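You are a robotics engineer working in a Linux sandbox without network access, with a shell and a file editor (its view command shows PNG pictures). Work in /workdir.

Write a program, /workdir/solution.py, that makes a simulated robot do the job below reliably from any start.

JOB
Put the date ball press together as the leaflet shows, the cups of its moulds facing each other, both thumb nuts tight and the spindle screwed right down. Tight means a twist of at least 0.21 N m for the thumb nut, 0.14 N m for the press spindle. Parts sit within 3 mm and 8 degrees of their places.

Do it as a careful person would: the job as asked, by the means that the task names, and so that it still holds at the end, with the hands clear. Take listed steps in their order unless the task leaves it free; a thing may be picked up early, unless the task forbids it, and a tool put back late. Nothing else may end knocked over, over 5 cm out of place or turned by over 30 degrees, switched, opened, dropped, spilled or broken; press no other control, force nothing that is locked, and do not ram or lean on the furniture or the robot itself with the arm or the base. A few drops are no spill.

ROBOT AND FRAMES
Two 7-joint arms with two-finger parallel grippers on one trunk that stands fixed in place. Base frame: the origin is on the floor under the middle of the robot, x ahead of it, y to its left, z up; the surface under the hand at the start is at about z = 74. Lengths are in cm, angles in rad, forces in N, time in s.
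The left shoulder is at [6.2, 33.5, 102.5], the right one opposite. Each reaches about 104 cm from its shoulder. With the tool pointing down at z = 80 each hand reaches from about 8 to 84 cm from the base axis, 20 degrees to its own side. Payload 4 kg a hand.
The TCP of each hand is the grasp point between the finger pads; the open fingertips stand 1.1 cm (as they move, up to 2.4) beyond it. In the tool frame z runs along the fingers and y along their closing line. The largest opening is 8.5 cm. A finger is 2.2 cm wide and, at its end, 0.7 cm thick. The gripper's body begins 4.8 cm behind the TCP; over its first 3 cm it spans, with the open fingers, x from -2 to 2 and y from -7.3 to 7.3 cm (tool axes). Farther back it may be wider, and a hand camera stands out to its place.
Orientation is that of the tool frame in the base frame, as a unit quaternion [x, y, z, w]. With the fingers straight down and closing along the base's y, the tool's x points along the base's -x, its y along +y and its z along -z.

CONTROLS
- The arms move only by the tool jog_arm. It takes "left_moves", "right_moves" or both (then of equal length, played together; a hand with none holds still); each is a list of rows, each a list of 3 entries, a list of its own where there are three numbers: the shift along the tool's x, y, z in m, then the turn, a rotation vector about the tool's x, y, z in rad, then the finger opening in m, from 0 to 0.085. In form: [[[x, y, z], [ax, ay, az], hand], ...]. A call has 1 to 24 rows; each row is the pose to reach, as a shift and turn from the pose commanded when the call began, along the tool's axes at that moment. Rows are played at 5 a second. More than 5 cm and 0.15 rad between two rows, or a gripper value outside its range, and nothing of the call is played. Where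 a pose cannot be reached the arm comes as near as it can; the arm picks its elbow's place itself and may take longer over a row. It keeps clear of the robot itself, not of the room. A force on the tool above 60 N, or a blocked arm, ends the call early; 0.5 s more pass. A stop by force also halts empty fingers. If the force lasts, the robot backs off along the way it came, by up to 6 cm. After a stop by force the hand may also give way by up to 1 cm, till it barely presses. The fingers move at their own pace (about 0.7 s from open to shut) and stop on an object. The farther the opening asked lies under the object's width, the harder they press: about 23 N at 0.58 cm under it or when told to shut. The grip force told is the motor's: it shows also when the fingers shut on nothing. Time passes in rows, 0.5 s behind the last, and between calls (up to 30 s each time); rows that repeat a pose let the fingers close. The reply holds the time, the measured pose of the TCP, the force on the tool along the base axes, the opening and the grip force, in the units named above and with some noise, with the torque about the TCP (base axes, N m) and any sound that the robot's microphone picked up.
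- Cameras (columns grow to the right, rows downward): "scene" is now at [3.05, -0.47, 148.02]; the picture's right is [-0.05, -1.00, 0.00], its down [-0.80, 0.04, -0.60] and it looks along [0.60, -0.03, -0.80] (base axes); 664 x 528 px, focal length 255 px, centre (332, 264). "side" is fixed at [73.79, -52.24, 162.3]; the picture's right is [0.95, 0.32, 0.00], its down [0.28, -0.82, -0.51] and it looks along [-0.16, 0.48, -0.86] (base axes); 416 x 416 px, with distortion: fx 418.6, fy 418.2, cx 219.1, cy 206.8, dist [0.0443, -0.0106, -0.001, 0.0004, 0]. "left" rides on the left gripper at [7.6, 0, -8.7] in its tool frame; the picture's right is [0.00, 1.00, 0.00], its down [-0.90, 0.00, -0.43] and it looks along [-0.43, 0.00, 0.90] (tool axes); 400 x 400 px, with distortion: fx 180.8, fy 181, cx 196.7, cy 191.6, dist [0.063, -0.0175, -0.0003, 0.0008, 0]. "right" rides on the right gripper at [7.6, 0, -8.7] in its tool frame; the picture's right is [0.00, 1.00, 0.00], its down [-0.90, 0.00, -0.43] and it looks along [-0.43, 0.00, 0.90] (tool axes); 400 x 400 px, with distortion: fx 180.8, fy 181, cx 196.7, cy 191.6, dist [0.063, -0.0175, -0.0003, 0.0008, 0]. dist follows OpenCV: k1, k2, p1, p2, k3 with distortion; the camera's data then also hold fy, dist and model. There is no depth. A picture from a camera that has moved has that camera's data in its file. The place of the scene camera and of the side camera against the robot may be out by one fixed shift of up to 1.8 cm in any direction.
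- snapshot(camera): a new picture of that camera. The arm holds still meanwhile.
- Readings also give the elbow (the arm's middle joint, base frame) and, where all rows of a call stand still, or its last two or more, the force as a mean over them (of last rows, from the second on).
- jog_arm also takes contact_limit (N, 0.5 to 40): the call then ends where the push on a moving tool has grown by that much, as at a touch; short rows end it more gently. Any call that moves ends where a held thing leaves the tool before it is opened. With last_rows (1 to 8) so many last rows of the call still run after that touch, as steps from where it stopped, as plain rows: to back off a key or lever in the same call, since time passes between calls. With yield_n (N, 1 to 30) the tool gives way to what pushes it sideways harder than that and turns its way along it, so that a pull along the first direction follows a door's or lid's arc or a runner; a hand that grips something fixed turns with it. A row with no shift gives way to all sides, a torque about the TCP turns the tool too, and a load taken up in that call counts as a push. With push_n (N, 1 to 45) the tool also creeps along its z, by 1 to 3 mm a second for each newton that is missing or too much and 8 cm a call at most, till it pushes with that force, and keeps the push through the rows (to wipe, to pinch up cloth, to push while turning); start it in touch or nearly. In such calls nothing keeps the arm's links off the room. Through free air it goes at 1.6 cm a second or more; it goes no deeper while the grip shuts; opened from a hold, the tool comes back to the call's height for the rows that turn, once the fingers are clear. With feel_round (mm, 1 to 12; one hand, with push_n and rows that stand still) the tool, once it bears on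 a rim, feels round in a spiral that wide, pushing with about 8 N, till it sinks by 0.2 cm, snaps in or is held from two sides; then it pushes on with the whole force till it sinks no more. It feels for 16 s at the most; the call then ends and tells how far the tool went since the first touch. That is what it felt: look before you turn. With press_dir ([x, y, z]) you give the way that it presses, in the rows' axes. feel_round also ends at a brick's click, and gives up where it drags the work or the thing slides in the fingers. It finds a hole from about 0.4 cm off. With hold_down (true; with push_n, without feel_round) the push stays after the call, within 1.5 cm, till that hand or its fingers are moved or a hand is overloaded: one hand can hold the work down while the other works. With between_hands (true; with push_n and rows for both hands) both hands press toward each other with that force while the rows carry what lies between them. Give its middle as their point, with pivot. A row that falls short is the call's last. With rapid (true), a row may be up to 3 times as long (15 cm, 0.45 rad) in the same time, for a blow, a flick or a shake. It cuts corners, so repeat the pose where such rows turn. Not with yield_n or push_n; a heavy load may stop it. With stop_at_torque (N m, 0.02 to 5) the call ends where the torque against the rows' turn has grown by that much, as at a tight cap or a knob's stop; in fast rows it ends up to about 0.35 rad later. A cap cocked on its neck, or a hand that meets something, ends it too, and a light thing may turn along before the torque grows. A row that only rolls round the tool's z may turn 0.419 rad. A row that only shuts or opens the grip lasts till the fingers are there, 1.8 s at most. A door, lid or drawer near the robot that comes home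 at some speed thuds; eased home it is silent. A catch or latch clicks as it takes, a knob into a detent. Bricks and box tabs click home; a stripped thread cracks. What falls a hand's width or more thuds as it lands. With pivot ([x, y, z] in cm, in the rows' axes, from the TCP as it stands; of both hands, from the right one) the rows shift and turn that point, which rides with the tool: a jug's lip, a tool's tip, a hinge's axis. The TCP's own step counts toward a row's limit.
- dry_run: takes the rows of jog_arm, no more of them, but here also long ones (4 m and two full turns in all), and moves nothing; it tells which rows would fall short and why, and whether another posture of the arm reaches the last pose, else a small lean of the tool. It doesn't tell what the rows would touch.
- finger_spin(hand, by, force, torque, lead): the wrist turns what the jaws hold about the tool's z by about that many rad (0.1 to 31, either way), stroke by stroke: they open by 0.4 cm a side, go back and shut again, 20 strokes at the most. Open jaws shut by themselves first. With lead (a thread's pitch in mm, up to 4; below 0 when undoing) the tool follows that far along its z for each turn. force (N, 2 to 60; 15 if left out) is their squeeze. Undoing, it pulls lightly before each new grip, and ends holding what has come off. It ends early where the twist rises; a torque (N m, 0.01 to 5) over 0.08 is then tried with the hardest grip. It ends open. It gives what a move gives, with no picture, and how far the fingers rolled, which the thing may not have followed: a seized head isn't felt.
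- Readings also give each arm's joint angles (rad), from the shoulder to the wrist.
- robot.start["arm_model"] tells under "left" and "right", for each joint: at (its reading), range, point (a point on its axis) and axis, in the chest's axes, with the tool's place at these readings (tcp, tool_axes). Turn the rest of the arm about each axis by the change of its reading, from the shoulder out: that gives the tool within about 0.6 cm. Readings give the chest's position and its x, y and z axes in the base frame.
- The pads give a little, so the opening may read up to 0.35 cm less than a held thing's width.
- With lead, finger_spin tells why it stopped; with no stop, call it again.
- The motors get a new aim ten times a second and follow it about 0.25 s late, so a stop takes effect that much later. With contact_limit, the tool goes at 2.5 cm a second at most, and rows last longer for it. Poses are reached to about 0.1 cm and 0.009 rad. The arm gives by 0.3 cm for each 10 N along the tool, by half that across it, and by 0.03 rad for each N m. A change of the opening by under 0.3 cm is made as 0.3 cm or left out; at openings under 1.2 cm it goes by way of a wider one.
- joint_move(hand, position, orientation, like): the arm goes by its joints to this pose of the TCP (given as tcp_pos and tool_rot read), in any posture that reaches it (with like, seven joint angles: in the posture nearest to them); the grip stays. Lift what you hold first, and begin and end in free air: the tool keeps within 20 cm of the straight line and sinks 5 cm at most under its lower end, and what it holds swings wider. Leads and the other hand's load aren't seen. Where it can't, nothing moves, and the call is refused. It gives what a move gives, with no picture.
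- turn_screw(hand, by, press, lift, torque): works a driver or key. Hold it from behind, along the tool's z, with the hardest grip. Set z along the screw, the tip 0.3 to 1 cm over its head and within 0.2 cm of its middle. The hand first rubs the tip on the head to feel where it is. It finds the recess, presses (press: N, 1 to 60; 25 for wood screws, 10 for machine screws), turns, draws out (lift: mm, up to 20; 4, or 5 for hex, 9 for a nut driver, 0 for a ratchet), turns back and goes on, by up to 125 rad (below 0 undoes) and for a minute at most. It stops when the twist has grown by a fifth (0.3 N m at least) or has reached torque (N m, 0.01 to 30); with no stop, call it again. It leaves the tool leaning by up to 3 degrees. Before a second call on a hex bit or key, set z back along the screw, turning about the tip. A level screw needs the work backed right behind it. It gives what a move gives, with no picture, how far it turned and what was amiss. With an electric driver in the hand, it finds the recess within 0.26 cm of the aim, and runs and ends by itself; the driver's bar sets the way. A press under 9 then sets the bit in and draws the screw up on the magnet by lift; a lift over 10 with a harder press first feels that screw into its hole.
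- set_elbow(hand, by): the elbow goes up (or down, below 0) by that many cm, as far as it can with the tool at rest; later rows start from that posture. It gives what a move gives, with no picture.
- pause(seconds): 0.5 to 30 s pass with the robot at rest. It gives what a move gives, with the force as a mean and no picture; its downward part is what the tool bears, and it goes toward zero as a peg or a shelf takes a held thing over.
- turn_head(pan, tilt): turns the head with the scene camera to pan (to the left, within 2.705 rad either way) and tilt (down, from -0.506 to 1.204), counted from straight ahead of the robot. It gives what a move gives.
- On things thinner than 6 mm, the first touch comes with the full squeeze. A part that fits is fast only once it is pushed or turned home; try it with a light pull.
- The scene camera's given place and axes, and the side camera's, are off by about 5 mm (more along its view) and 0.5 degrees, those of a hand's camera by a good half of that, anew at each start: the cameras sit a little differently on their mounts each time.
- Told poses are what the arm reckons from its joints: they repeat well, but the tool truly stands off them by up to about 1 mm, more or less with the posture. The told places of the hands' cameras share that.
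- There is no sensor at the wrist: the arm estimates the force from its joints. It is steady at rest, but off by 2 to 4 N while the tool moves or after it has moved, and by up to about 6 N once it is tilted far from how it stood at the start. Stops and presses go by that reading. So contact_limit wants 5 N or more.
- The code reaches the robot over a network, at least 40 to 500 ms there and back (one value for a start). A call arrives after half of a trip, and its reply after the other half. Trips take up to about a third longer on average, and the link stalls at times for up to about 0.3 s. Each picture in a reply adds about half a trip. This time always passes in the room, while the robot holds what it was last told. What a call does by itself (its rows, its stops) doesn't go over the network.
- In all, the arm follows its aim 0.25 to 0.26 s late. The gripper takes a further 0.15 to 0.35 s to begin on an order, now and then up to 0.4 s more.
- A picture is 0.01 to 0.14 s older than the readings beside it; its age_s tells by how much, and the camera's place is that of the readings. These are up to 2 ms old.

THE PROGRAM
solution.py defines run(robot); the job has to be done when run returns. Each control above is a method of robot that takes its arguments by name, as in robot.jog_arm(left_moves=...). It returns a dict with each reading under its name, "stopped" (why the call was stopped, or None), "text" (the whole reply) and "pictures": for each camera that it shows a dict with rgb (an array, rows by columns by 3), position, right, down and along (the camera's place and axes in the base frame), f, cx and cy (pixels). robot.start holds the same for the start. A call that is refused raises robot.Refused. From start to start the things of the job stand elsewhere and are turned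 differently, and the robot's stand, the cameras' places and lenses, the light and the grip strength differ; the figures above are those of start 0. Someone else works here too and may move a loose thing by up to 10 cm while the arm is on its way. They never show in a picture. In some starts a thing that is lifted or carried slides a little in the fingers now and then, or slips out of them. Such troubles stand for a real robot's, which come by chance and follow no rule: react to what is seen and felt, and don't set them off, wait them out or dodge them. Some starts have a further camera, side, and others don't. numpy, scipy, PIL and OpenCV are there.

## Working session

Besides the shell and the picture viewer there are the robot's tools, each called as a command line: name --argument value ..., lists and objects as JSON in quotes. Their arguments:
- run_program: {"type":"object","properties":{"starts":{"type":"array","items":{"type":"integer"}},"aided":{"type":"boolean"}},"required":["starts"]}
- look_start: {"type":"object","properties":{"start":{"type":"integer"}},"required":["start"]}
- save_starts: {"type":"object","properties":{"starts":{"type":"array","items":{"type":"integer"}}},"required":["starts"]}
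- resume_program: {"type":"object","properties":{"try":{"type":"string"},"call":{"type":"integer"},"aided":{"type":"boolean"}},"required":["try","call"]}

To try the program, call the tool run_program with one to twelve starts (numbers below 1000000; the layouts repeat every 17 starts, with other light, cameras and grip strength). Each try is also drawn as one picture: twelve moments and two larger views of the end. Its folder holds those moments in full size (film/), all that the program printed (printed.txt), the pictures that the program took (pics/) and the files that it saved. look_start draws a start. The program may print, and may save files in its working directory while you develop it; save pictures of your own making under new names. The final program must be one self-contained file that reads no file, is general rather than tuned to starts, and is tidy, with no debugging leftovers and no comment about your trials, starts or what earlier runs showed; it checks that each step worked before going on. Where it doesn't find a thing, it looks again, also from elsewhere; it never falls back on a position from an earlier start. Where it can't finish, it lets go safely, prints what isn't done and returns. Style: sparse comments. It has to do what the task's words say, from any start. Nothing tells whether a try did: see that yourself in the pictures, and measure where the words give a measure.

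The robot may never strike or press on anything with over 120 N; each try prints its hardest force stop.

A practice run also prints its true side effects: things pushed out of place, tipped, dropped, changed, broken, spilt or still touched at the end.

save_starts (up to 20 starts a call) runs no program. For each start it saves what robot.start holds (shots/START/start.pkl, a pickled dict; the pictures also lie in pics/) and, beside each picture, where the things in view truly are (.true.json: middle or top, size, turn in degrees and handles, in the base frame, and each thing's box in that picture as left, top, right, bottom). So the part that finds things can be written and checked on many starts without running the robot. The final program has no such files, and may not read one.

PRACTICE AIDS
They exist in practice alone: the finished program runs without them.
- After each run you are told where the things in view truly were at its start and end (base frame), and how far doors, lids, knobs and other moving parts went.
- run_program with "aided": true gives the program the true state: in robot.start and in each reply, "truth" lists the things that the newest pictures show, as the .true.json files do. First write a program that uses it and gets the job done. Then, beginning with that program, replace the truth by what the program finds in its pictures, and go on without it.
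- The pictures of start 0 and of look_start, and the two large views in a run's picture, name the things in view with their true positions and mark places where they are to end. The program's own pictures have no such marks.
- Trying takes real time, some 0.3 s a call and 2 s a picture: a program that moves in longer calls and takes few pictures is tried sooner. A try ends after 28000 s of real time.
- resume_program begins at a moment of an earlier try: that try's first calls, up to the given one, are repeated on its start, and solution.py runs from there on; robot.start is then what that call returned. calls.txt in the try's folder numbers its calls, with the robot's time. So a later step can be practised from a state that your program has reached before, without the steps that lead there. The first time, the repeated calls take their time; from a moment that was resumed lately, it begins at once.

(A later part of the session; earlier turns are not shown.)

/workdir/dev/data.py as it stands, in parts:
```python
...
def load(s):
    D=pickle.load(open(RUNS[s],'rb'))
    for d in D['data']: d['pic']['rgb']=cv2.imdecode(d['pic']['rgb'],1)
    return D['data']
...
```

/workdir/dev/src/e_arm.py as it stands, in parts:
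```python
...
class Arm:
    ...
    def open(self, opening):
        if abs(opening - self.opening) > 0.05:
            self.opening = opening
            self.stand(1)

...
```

run_program --starts '[102,103,104,105,106,107,108,109,110,111,112,113]'

```text
start 102: the program ran to its end; ended at 1398 s after 436 calls; force stops 0; side effects: none; picture: runs/035_start102/film.png
truly, at the start (base frame, cm): press base middle [61.5, -7.7, 80.1], turned 156.0 degrees; lower mould middle [48.8, 25.6, 75.8], turned -47.0 degrees; upper mould middle [66.0, 25.4, 76.2], turned -92.0 degrees; bridge bar middle [74.2, 31.4, 76.1], turned -106.0 degrees; coil spring middle [57.8, -24.3, 76.2], turned -5.0 degrees; coil spring middle [71.7, -38.3, 76.2], turned -29.0 degrees; thumb nut middle [72.1, -23.5, 75.7], turned -24.0 degrees; thumb nut middle [67.3, -34.9, 75.7], turned 83.0 degrees; press spindle middle [60.0, -29.3, 78.3], turned 83.0 degrees; mould board middle [65.7, 25.4, 74.5], turned -92.0 degrees; peg board middle [67.4, -30.3, 75.6], turned -97.0 degrees
truly, at the end (base frame, cm): press base middle [47.1, -2.9, 80.1], turned 159.0 degrees; lower mould middle [47.2, -3.0, 76.9], turned -21.0 degrees; upper mould middle [47.1, -2.9, 81.6], turned -21.0 degrees; bridge bar middle [47.2, -2.9, 84.9], turned -21.0 degrees; coil spring middle [39.8, -0.1, 79.2], turned -22.0 degrees; coil spring middle [54.3, -5.7, 79.2], turned -37.0 degrees; thumb nut middle [54.4, -5.7, 85.9], turned -37.0 degrees; thumb nut middle [39.8, -0.1, 85.9], turned 68.0 degrees; press spindle middle [47.2, -2.9, 86.3], turned 71.0 degrees; peg board middle [67.4, -30.3, 75.6], turned -97.0 degrees; mould board middle [65.7, 25.4, 74.5], turned -92.0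 degrees
trying again: the lower mould is no longer where it was
the lower mould is in place
the spring is in place
the spring is in place
the upper mould is in place
the bar is in place
the nut is in place
the nut is in place
the spindle is in place

start 103: the program ran to its end; ended at 1567 s after 521 calls; force stops 0; side effects: none; picture: runs/035_start103/film.png
truly, at the start (base frame, cm): press base middle [67.8, 4.9, 80.1], turned -177.0 degrees; lower mould middle [47.9, 33.8, 75.9], turned 180.0 degrees; upper mould middle [63.3, 33.4, 76.2], turned 79.0 degrees; bridge bar middle [76.7, 36.2, 75.9], turned -126.0 degrees; coil spring middle [73.5, -24.6, 76.2], turned 29.0 degrees; coil spring middle [78.7, -19.9, 74.9], turned 88.0 degrees; thumb nut middle [67.3, -14.5, 75.7], turned 63.0 degrees; thumb nut middle [62.7, -19.4, 75.7], turned -114.0 degrees; press spindle middle [54.0, -15.2, 77.5], turned 140.0 degrees; peg board middle [63.9, -17.9, 75.6], turned -92.0 degrees; mould board middle [62.5, 31.5, 74.5], turned -93.0 degrees
truly, at the end (base frame, cm): press base middle [48.1, 3.0, 80.1], turned -174.0 degrees; lower mould middle [48.0, 3.0, 76.9], turned -174.0 degrees; upper mould middle [48.1, 3.0, 81.6], turned 6.0 degrees; bridge bar middle [48.0, 3.0, 84.9], turned -174.0 degrees; coil spring middle [55.8, 3.9, 79.2], turned 39.0 degrees; coil spring middle [40.4, 2.2, 79.2], turned 56.0 degrees; thumb nut middle [40.3, 2.2, 85.9], turned 29.0 degrees; thumb nut middle [55.8, 3.8, 85.9], turned -113.0 degrees; press spindle middle [48.0, 3.0, 86.3], turned 45.0 degrees; mould board middle [62.5, 31.5, 74.5], turned -93.0 degrees
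the lower mould is in place
the spring is in place
the spring is in place
trying again: the upper mould slipped out of the fingers
the upper mould is in place
the bar is in place
trying again: the nut did not go on
the nut is in place
the nut is in place
trying again: the spindle slipped out of the fingers
trying again: the spindle has to be laid down for a better grasp
the spindle is in place

start 104: the program ran to its end; ended at 1394 s after 428 calls; force stops 0; side effects: none; picture: runs/035_start104/film.png
truly, at the start (base frame, cm): press base middle [68.0, 1.9, 80.1], turned -140.0 degrees; lower mould middle [45.8, 29.4, 75.6], turned -113.0 degrees; upper mould middle [63.7, 28.4, 76.2], turned -89.0 degrees; bridge bar middle [57.8, 26.7, 76.1], turned 96.0 degrees; coil spring middle [72.0, -14.7, 75.2], turned -41.0 degrees; coil spring middle [69.4, -27.4, 76.2], turned 42.0 degrees; thumb nut middle [67.8, -20.1, 75.7], turned 121.0 degrees; thumb nut middle [64.2, -25.6, 75.7], turned -74.0 degrees; press spindle middle [57.7, -23.0, 78.3], turned 85.0 degrees; peg board middle [65.2, -23.7, 75.6], turned -95.0 degrees; mould board middle [63.4, 28.4, 74.5], turned -89.0 degrees
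truly, at the end (base frame, cm): press base middle [48.3, 0.3, 80.1], turned -177.0 degrees; lower mould middle [48.3, 0.3, 76.9], turned -176.0 degrees; upper mould middle [48.3, 0.3, 81.6], turned -177.0 degrees; bridge bar middle [48.2, 0.4, 84.9], turned -177.0 degrees; coil spring middle [40.5, -0.2, 79.2], turned -51.0 degrees; coil spring middle [56.0, 0.7, 79.2], turned 53.0 degrees; thumb nut middle [40.5, -0.1, 85.9], turned 108.0 degrees; thumb nut middle [56.1, 0.8, 85.9], turned -89.0 degrees; press spindle middle [48.2, 0.4, 86.3], turned 80.0 degrees; mould board middle [63.4, 28.4, 74.5], turned -89.0 degrees; peg board middle [65.2, -23.7, 75.6], turned -95.0 degrees
the lower mould is in place
the spring is in place
the spring is in place
the upper mould is in place
the bar is in place
the nut is in place
the nut is in place
the spindle is in place

start 105: the program ran to its end; ended at 1392 s after 434 calls; force stops 0; side effects: none; picture: runs/035_start105/film.png
truly, at the start (base frame, cm): press base middle [60.0, 0.2, 80.1], turned 111.0 degrees; lower mould middle [42.2, 24.9, 75.8], turned 156.0 degrees; upper mould middle [59.6, 26.0, 76.2], turned -88.0 degrees; bridge bar middle [73.8, 34.3, 75.8], turned -120.0 degrees; coil spring middle [74.1, -20.7, 74.9], turned 90.0 degrees; coil spring middle [66.4, -33.4, 75.2], turned -107.0 degrees; thumb nut middle [63.2, -14.7, 75.3], turned -101.0 degrees; thumb nut middle [56.2, -25.6, 75.7], turned 167.0 degrees; press spindle middle [48.4, -22.7, 77.5], turned -10.0 degrees; peg board middle [59.5, -24.0, 75.6], turned -90.0 degrees; mould board middle [59.3, 26.0, 74.5], turned -88.0 degrees
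truly, at the end (base frame, cm): press base middle [47.6, -1.2, 80.1], turned 161.0 degrees; lower mould middle [47.6, -1.2, 76.9], turned 161.0 degrees; upper mould middle [47.6, -1.2, 81.6], turned -18.0 degrees; bridge bar middle [47.7, -1.2, 84.9], turned 162.0 degrees; coil spring middle [55.0, -3.7, 79.2], turned -58.0 degrees; coil spring middle [40.2, 1.4, 79.2], turned -114.0 degrees; thumb nut middle [55.0, -3.6, 85.9], turned -120.0 degrees; thumb nut middle [40.2, 1.3, 85.9], turned 109.0 degrees; press spindle middle [47.7, -1.2, 86.3], turned -39.0 degrees; mould board middle [59.3, 26.0, 74.5], turned -88.0 degrees; peg board middle [59.5, -24.0, 75.6], turned -90.0 degrees
the lower mould is in place
the spring is in place
the spring is in place
the upper mould is in place
the bar is in place
the nut is in place
the nut is in place
the spindle is in place

start 106: the program ran to its end; ended at 1493 s after 469 calls; force stops 0; side effects: none; picture: runs/035_start106/film.png
truly, at the start (base frame, cm): press base middle [62.6, -4.9, 80.1], turned 74.0 degrees; lower mould middle [50.0, 25.0, 75.8], turned -9.0 degrees; upper mould middle [66.2, 24.4, 76.2], turned -98.0 degrees; bridge bar middle [78.5, 16.0, 75.8], turned -94.0 degrees; coil spring middle [50.6, -25.6, 75.2], turned 0.0 degrees; coil spring middle [75.8, -32.0, 76.2], turned 70.0 degrees; thumb nut middle [60.5, -23.3, 75.7], turned 24.0 degrees; thumb nut middle [64.7, -38.5, 74.9], turned 13.0 degrees; press spindle middle [57.0, -29.0, 78.3], turned 90.0 degrees; peg board middle [64.5, -29.0, 75.6], turned -90.0 degrees; mould board middle [65.9, 24.4, 74.5], turned -98.0 degrees
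truly, at the end (base frame, cm): press base middle [47.8, 0.4, 80.1], turned 5.0 degrees; lower mould middle [47.9, 0.4, 76.9], turned 6.0 degrees; upper mould middle [47.9, 0.4, 81.6], turned -175.0 degrees; bridge bar middle [47.9, 0.4, 84.9], turned -175.0 degrees; coil spring middle [55.6, 1.2, 79.2], turned 5.0 degrees; coil spring middle [40.1, -0.3, 79.2], turned 77.0 degrees; thumb nut middle [55.6, 1.1, 85.9], turned 2.0 degrees; thumb nut middle [40.1, -0.4, 85.9], turned -14.0 degrees; press spindle middle [47.9, 0.4, 86.3], turned 77.0 degrees; peg board middle [64.5, -29.0, 75.6], turned -90.0 degrees; mould board middle [65.9, 24.4, 74.5], turned -98.0 degrees
the lower mould is in place
the spring is in place
the spring is in place
the upper mould is in place
trying again: the bar has to be laid down for a better grasp
the bar is in place
the nut is in place
the nut is in place
the spindle is in place

start 107: the program ran to its end; ended at 1353 s after 427 calls; force stops 0; side effects: none; picture: runs/035_start107/film.png
truly, at the start (base frame, cm): press base middle [67.1, 5.4, 80.1], turned 15.0 degrees; lower mould middle [56.2, 34.6, 76.1], turned -107.0 degrees; upper mould middle [64.6, 32.0, 76.2], turned -107.0 degrees; bridge bar middle [76.3, 37.1, 76.1], turned 100.0 degrees; coil spring middle [60.1, -7.4, 76.2], turned 155.0 degrees; coil spring middle [49.2, -15.8, 74.9], turned 90.0 degrees; thumb nut middle [62.6, -11.8, 75.7], turned 73.0 degrees; thumb nut middle [65.0, -18.5, 75.7], turned 90.0 degrees; press spindle middle [57.0, -14.0, 78.3], turned 90.0 degrees; peg board middle [64.5, -14.0, 75.6], turned -90.0 degrees; mould board middle [64.3, 32.1, 74.5], turned -107.0 degrees
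truly, at the end (base frame, cm): press base middle [47.8, 7.1, 80.1], turned -7.0 degrees; lower mould middle [47.7, 7.1, 76.9], turned 173.0 degrees; upper mould middle [47.8, 7.0, 81.6], turned 173.0 degrees; bridge bar middle [47.7, 7.1, 84.9], turned 173.0 degrees; coil spring middle [55.5, 6.2, 79.2], turned 157.0 degrees; coil spring middle [40.0, 8.1, 79.2], turned 57.0 degrees; thumb nut middle [40.0, 8.0, 85.9], turned 39.0 degrees; thumb nut middle [55.5, 6.2, 85.9], turned 65.0 degrees; press spindle middle [47.7, 7.1, 86.3], turned 85.0 degrees; mould board middle [64.3, 32.1, 74.5], turned -107.0 degrees
the lower mould is in place
the spring is in place
the spring is in place
the upper mould is in place
the bar is in place
the nut is in place
the nut is in place
the spindle is in place

start 108: the program ran to its end; ended at 1524 s after 466 calls; force stops 0; side effects: none; picture: runs/035_start108/film.png
truly, at the start (base frame, cm): press base middle [58.9, 0.3, 80.1], turned 169.0 degrees; lower mould middle [47.3, 24.3, 76.1], turned 118.0 degrees; upper mould middle [59.5, 25.6, 76.2], turned -88.0 degrees; bridge bar middle [72.8, 31.9, 76.0], turned 130.0 degrees; coil spring middle [61.3, -17.8, 76.2], turned -23.0 degrees; coil spring middle [74.0, -23.2, 74.9], turned -83.0 degrees; thumb nut middle [52.1, -21.1, 75.7], turned -159.0 degrees; thumb nut middle [62.9, -25.7, 75.7], turned 174.0 degrees; press spindle middle [45.4, -25.7, 76.5], turned -118.0 degrees; mould board middle [59.2, 25.6, 74.5], turned -88.0 degrees; peg board middle [59.4, -25.4, 75.6], turned -81.0 degrees
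truly, at the end (base frame, cm): press base middle [47.8, 0.3, 80.1], turned 180.0 degrees; lower mould middle [47.9, 0.3, 76.9], turned 180.0 degrees; upper mould middle [47.9, 0.3, 81.6], turned -1.0 degrees; bridge bar middle [47.9, 0.3, 84.9], turned 180.0 degrees; coil spring middle [55.7, 0.2, 79.2], turned -25.0 degrees; coil spring middle [40.1, 0.3, 79.2], turned -94.0 degrees; thumb nut middle [55.6, 0.3, 85.9], turned -170.0 degrees; thumb nut middle [40.0, 0.4, 85.9], turned 126.0 degrees; press spindle middle [47.9, 0.3, 86.3], turned 39.0 degrees; peg board middle [59.4, -25.4, 75.6], turned -81.0 degrees; mould board middle [59.2, 25.6, 74.5], turned -88.0 degrees
the lower mould is in place
the spring is in place
the spring is in place
the upper mould is in place
the bar is in place
trying again: the nut slipped out of the fingers
the nut is in place
trying again: the nut slipped out of the fingers
the nut is in place
trying again: the left arm fell short
the spindle is in place

start 109: the program ran to its end; ended at 1509 s after 420 calls; force stops 0; side effects: none; picture: runs/035_start109/film.png
truly, at the start (base frame, cm): press base middle [69.4, 9.0, 80.1], turned -176.0 degrees; lower mould middle [49.2, 30.3, 75.9], turned 166.0 degrees; upper mould middle [63.9, 29.5, 76.2], turned -88.0 degrees; bridge bar middle [70.9, 36.1, 76.1], turned -78.0 degrees; coil spring middle [74.7, -26.5, 75.2], turned -168.0 degrees; coil spring middle [70.3, -18.1, 76.2], turned -142.0 degrees; thumb nut middle [65.5, -13.3, 75.7], turned 95.0 degrees; thumb nut middle [66.1, -27.1, 74.9], turned -153.0 degrees; press spindle middle [54.6, -20.2, 77.5], turned 60.0 degrees; peg board middle [63.8, -17.8, 75.6], turned -85.0 degrees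; mould board middle [63.6, 29.4, 74.5], turned -88.0 degrees
truly, at the end (base frame, cm): press base middle [47.7, 2.2, 80.1], turned -162.0 degrees; lower mould middle [47.8, 2.2, 76.9], turned -162.0 degrees; upper mould middle [47.8, 2.2, 81.6], turned -162.0 degrees; bridge bar middle [47.7, 2.2, 84.9], turned -162.0 degrees; coil spring middle [40.3, -0.2, 79.2], turned -153.0 degrees; coil spring middle [55.2, 4.6, 79.2], turned -131.0 degrees; thumb nut middle [55.1, 4.6, 85.9], turned 81.0 degrees; thumb nut middle [40.3, -0.3, 85.9], turned -165.0 degrees; press spindle middle [47.7, 2.2, 86.3], turned -44.0 degrees; mould board middle [63.6, 29.4, 74.5], turned -88.0 degrees
the lower mould is in place
the spring is in place
the spring is in place
the upper mould is in place
the bar is in place
the nut is in place
the nut is in place
the spindle is in place

start 110: the program ran to its end; ended at 1488 s after 458 calls; force stops 0; side effects: none; picture: runs/035_start110/film.png
truly, at the start (base frame, cm): press base middle [56.7, 10.7, 80.1], turned -56.0 degrees; lower mould middle [45.4, 44.3, 75.8], turned 15.0 degrees; upper mould middle [61.5, 40.1, 76.2], turned -101.0 degrees; bridge bar middle [72.4, 48.1, 76.1], turned -82.0 degrees; coil spring middle [63.7, -15.3, 76.2], turned -14.0 degrees; coil spring middle [72.3, -17.5, 76.2], turned 26.0 degrees; thumb nut middle [58.6, -11.2, 75.7], turned 164.0 degrees; thumb nut middle [63.1, -20.3, 75.7], turned 62.0 degrees; press spindle middle [48.4, -15.4, 77.5], turned -146.0 degrees; peg board middle [59.5, -12.9, 75.6], turned -81.0 degrees; mould board middle [61.2, 40.1, 74.5], turned -101.0 degrees
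truly, at the end (base frame, cm): press base middle [48.2, 6.3, 80.1], turned -11.0 degrees; lower mould middle [48.1, 6.3, 76.9], turned -11.0 degrees; upper mould middle [48.2, 6.3, 81.6], turned -11.0 degrees; bridge bar middle [48.2, 6.3, 84.9], turned -10.0 degrees; coil spring middle [40.4, 7.7, 79.2], turned -2.0 degrees; coil spring middle [55.8, 4.9, 79.2], turned 28.0 degrees; thumb nut middle [40.5, 7.8, 85.9], turned 135.0 degrees; thumb nut middle [55.8, 4.9, 85.9], turned 45.0 degrees; press spindle middle [48.2, 6.3, 86.3], turned 139.0 degrees; mould board middle [61.2, 40.1, 74.5], turned -101.0 degrees
the lower mould is in place
the spring is in place
the spring is in place
the upper mould is in place
the bar is in place
trying again: the fingers closed to 0.0 cm on the nut
the nut is in place
the nut is in place
the spindle is in place

start 111: the program ran to its end; ended at 1437 s after 428 calls; force stops 0; side effects: none; picture: runs/035_start111/film.png
truly, at the start (base frame, cm): press base middle [69.3, 5.2, 80.1], turned 91.0 degrees; lower mould middle [50.1, 33.3, 75.9], turned -140.0 degrees; upper mould middle [65.4, 34.6, 76.2], turned -78.0 degrees; bridge bar middle [73.4, 36.3, 76.1], turned -78.0 degrees; coil spring middle [76.3, -18.1, 76.2], turned -25.0 degrees; coil spring middle [60.6, -14.9, 76.2], turned 137.0 degrees; thumb nut middle [68.1, -15.1, 75.7], turned 74.0 degrees; thumb nut middle [65.7, -24.3, 75.7], turned -25.0 degrees; press spindle middle [54.7, -18.8, 77.4], turned 34.0 degrees; mould board middle [65.1, 34.5, 74.5], turned -78.0 degrees; peg board middle [64.1, -17.5, 75.6], turned -89.0 degrees
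truly, at the end (base frame, cm): press base middle [47.5, 9.1, 80.1], turned 162.0 degrees; lower mould middle [47.6, 9.1, 76.9], turned -19.0 degrees; upper mould middle [47.6, 9.1, 81.6], turned -18.0 degrees; bridge bar middle [47.5, 9.1, 84.9], turned -18.0 degrees; coil spring middle [55.0, 6.6, 79.2], turned -26.0 degrees; coil spring middle [40.1, 11.4, 79.2], turned 113.0 degrees; thumb nut middle [54.9, 6.6, 85.9], turned 52.0 degrees; thumb nut middle [40.1, 11.5, 85.9], turned -58.0 degrees; press spindle middle [47.5, 9.1, 86.3], turned 0.0 degrees; mould board middle [65.1, 34.5, 74.5], turned -78.0 degrees
the lower mould is in place
the spring is in place
the spring is in place
the upper mould is in place
the bar is in place
the nut is in place
the nut is in place
the spindle is in place

start 112: the program ran to its end; ended at 1615 s after 482 calls; force stops 0; side effects: none; picture: runs/035_start112/film.png
truly, at the start (base frame, cm): press base middle [62.5, -0.5, 80.1], turned -99.0 degrees; lower mould middle [42.9, 28.1, 75.8], turned -17.0 degrees; upper mould middle [60.5, 29.0, 76.2], turned -94.0 degrees; bridge bar middle [74.2, 20.0, 75.5], turned 80.0 degrees; coil spring middle [44.5, -24.2, 74.9], turned -89.0 degrees; coil spring middle [66.9, -24.7, 76.2], turned 84.0 degrees; thumb nut middle [62.4, -19.4, 75.7], turned 5.0 degrees; thumb nut middle [61.3, -33.8, 74.9], turned 76.0 degrees; press spindle middle [59.3, -23.6, 77.5], turned 40.0 degrees; peg board middle [59.6, -24.2, 75.6], turned -89.0 degrees; mould board middle [60.2, 29.0, 74.5], turned -94.0 degrees
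truly, at the end (base frame, cm): press base middle [48.1, 1.7, 80.1], turned -166.0 degrees; lower mould middle [48.1, 1.7, 76.9], turned 14.0 degrees; upper mould middle [48.2, 1.7, 81.6], turned -166.0 degrees; bridge bar middle [48.2, 1.7, 84.9], turned 14.0 degrees; coil spring middle [55.6, 3.6, 79.2], turned -116.0 degrees; coil spring middle [40.6, -0.1, 79.2], turned 78.0 degrees; thumb nut middle [40.5, -0.2, 85.9], turned -30.0 degrees; thumb nut middle [55.7, 3.6, 85.9], turned 37.0 degrees; press spindle middle [48.2, 1.7, 86.3], turned 4.0 degrees; mould board middle [60.2, 29.0, 74.5], turned -94.0 degrees; peg board middle [59.6, -24.2, 75.6], turned -89.0 degrees
trying again: the lower mould slipped out of the fingers
the lower mould is in place
the spring is in place
the spring is in place
trying again: the upper mould slipped out of the fingers
the upper mould is in place
trying again: the bar has to be laid down for a better grasp
the bar is in place
the nut is in place
the nut is in place
the spindle is in place

start 113: the program ran to its end; ended at 1682 s after 500 calls; force stops 0; side effects: none; picture: runs/035_start113/film.png
truly, at the start (base frame, cm): press base middle [63.1, 2.3, 80.1], turned -151.0 degrees; lower mould middle [44.2, 28.9, 75.6], turned 93.0 degrees; upper mould middle [60.2, 28.6, 76.2], turned -82.0 degrees; bridge bar middle [72.1, 29.4, 76.1], turned -115.0 degrees; coil spring middle [73.3, -24.9, 75.2], turned -128.0 degrees; coil spring middle [68.5, -34.8, 74.9], turned 171.0 degrees; thumb nut middle [64.7, -17.5, 75.7], turned 180.0 degrees; thumb nut middle [63.5, -26.0, 75.7], turned 56.0 degrees; press spindle middle [46.2, -20.8, 77.5], turned 82.0 degrees; mould board middle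 [59.9, 28.6, 74.5], turned -82.0 degrees; peg board middle [60.0, -22.4, 75.6], turned -99.0 degrees
truly, at the end (base frame, cm): press base middle [47.9, 0.4, 80.1], turned -177.0 degrees; lower mould middle [48.0, 0.4, 76.9], turned -176.0 degrees; upper mould middle [47.9, 0.4, 81.6], turned 4.0 degrees; bridge bar middle [48.0, 0.3, 84.9], turned -177.0 degrees; coil spring middle [40.1, 0.0, 79.2], turned -133.0 degrees; coil spring middle [55.7, 0.8, 79.2], turned 137.0 degrees; thumb nut middle [40.1, -0.1, 85.9], turned 176.0 degrees; thumb nut middle [55.7, 0.8, 85.9], turned 35.0 degrees; press spindle middle [48.0, 0.3, 86.3], turned 67.0 degrees; mould board middle [59.9, 28.6, 74.5], turned -82.0 degrees; peg board middle [60.0, -22.4, 75.6], turned -99.0 degrees
the lower mould is in place
the spring is in place
the spring is in place
the upper mould is in place
the bar is in place
the nut is in place
the nut is in place
trying again: the spindle did not go on
trying again: the spindle did not go on
trying again: the spindle has to be laid down for a better grasp
the spindle is in place
```

View /workdir/runs/035_start112/film.png

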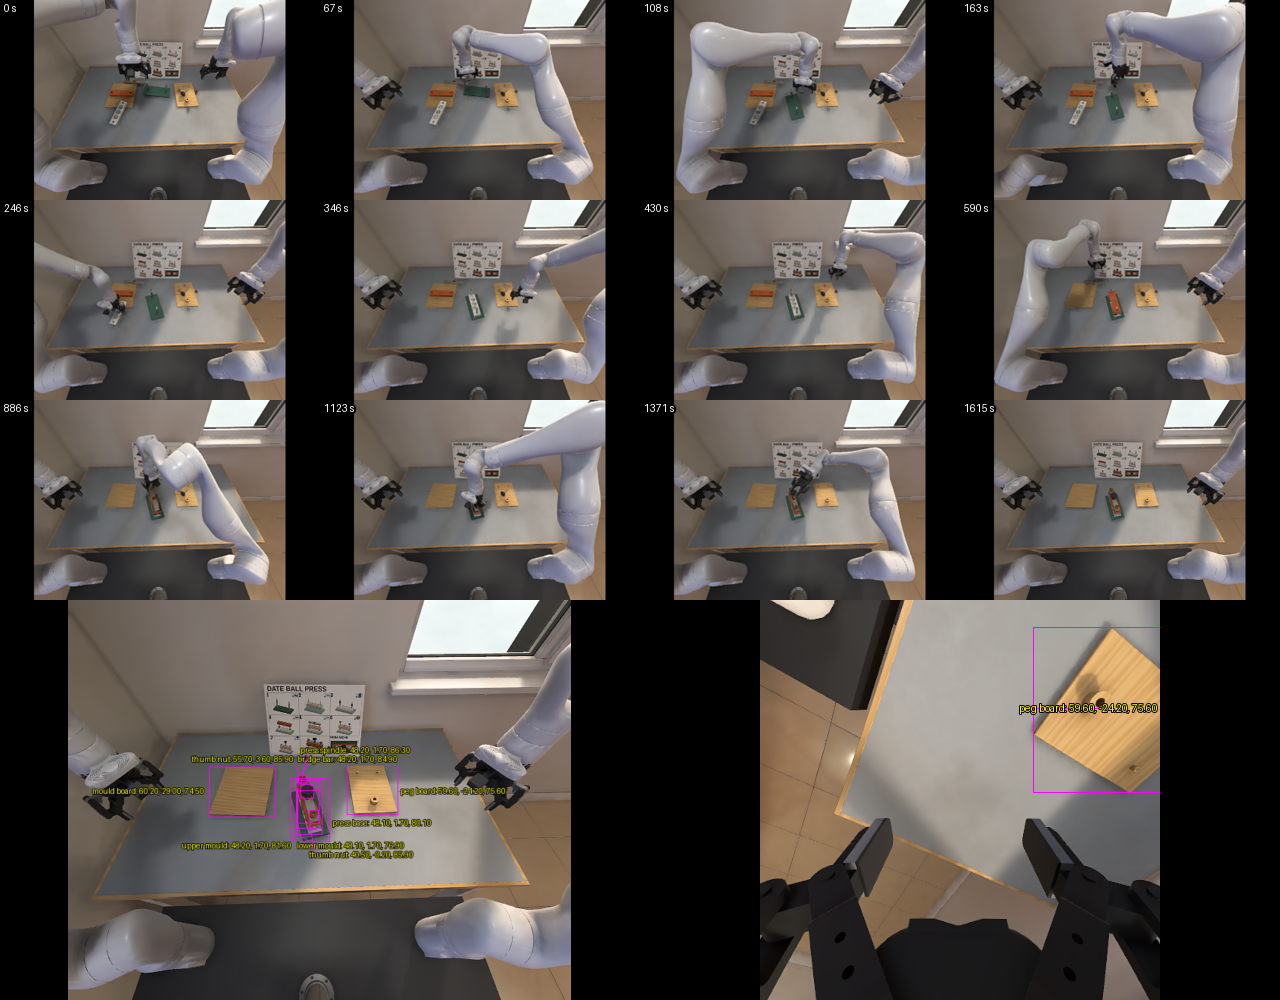

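```bash
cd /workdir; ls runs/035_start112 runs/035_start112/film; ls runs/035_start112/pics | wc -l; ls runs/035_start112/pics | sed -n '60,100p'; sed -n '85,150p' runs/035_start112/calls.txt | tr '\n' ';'
```

```text
runs/035_start112:
calls.txt
film
film.png
pics
printed.txt
solution.py

runs/035_start112/film:
00_0s.png
01_67s.png
02_108s.png
03_163s.png
04_246s.png
05_346s.png
06_430s.png
07_590s.png
08_886s.png
09_1123s.png
10_1371s.png
11_1615s.png
258
088_right.png
090_right.json
090_right.png
092_right.json
092_right.png
095_right.json
095_right.png
100_left.json
100_left.png
102_left.json
102_left.png
104_left.json
104_left.png
106_left.json
106_left.png
110_right.json
110_right.png
112_right.json
112_right.png
114_right.json
114_right.png
117_right.json
117_right.png
121_left.json
121_left.png
123_left.json
123_left.png
126_left.json
126_left.png
138_left.json
138_left.png
140_left.json
140_left.png
143_left.json
143_left.png
154_left.json
154_left.png
158_left.json
158_left.png
160_left.json
160_left.png
85 192.2 s jog_arm;86 192.5 s snapshot;87 195.9 s jog_arm;88 198.3 s jog_arm;89 198.6 s snapshot;90 201.1 s jog_arm;91 201.4 s snapshot;92 204.0 s jog_arm;93 204.3 s snapshot;94 206.8 s jog_arm;95 207.1 s snapshot;96 231.6 s jog_arm;97 234.2 s jog_arm;98 234.5 s snapshot;99 236.7 s jog_arm;100 237.0 s snapshot;101 240.5 s jog_arm;102 242.7 s jog_arm;103 243.0 s snapshot;104 246.0 s jog_arm;105 248.8 s jog_arm;106 251.1 s jog_arm;107 253.5 s jog_arm;108 256.3 s jog_arm;109 258.3 s jog_arm;110 259.7 s jog_arm;111 261.5 s joint_move;112 263.3 s jog_arm;113 263.6 s snapshot;114 265.7 s jog_arm;115 266.0 s snapshot;116 270.6 s jog_arm;117 272.9 s jog_arm;118 273.1 s snapshot;119 274.8 s jog_arm;120 276.1 s jog_arm;121 277.5 s jog_arm;122 280.6 s jog_arm;123 283.6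 s jog_arm;124 285.6 s jog_arm;125 288.0 s jog_arm;126 290.9 s jog_arm;127 291.2 s snapshot;128 293.1 s jog_arm;129 296.6 s joint_move;130 298.4 s jog_arm;131 298.8 s snapshot;132 301.4 s jog_arm;133 301.7 s snapshot;134 303.8 s jog_arm;135 304.1 s snapshot;136 305.8 s jog_arm;137 311.2 s jog_arm;138 316.6 s jog_arm;139 321.0 s jog_arm;140 322.4 s jog_arm;141 324.0 s jog_arm;142 325.6 s jog_arm;143 328.5 s jog_arm;144 328.8 s snapshot;145 330.7 s jog_arm;146 331.0 s snapshot;147 335.4 s jog_arm;148 338.6 s jog_arm;149 338.9 s snapshot;150 341.2 s jog_arm;
```

```bash
cd /workdir && cat > dev/t36.py <<'EOF'
import glob,json,sys,numpy as np,cv2
rows=[]
for d in sorted(glob.glob(f'runs/{sys.argv[1]}_start*')):
    P=[]
    for f in sorted(glob.glob(d+'/pics/*.json')):
        if 'true' in f or not ('left' in f or 'right' in f): continue
        j=json.load(open(f)); P.append((f[:-5]+'.png',j))
    def ray(j): return np.array(j['position'],float),np.array([j['right'],j['down'],j['along']],float)
    # press centre from the last two views (they aim at the spindle)
    look=[(f,j) for f,j in P if abs(np.degrees(np.arccos(-j['along'][2]))-45.6)<1.5]
    A=np.zeros((3,3));b=np.zeros(3)
    for f,j in P[-2:]:
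        p,M=ray(j); tx=np.cross(M[0],np.array([0,0,0.])); 
        z=0.9*M[2]-0.43*M[1]; x=-0.43*M[2]-0.9*M[1]; c=p+(24*0+18)*(z-0.22*x)/np.hypot(1,.22); b+=c/2
    def crop(f,j,z,half):
        p,M=ray(j); l=M@(np.array([b[0],b[1],z])-p); u,v=l[:2]/l[2]*j['f']+[j['cx'],j['cy']]; r=int(half*j['f']/l[2])
        im=cv2.copyMakeBorder(cv2.imread(f),300,300,300,300,0); u,v=int(u)+300,int(v)+300
        return cv2.resize(im[v-r:v+r,u-r:u+r],(210,210),interpolation=cv2.INTER_CUBIC)
    def aimed(j,z,dist):
        p,M=ray(j); zz=0.9*M[2]-0.43*M[1]; x=-0.43*M[2]-0.9*M[1]; c=p+dist*(zz-0.22*x)/np.hypot(1,.22)
        return abs(c[2]-z)<0.5 and np.hypot(*(c-b)[:2])<6
    lo=[e for e in look if aimed(e[1],76.9,24)]; up=[e for e in look if aimed(e[1],81.5,24)]
    t=[crop(*lo[-1],78,12) if lo else np.zeros((210,210,3),np.uint8),crop(*up[-1],80,12) if up else np.zeros((210,210,3),np.uint8),crop(*P[-1],83,12)]
    im=np.hstack(t); cv2.putText(im,d.split('start')[1],(3,18),0,0.6,(0,255,255),2); rows.append(im)
while len(rows)%2: rows.append(rows[0]*0)
cv2.imwrite('tmp/check_%s.png'%sys.argv[1],np.vstack([np.hstack(rows[i:i+2]) for i in range(0,len(rows),2)]))
EOF
python3 dev/t36.py 035
```

```text
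(no output)
```

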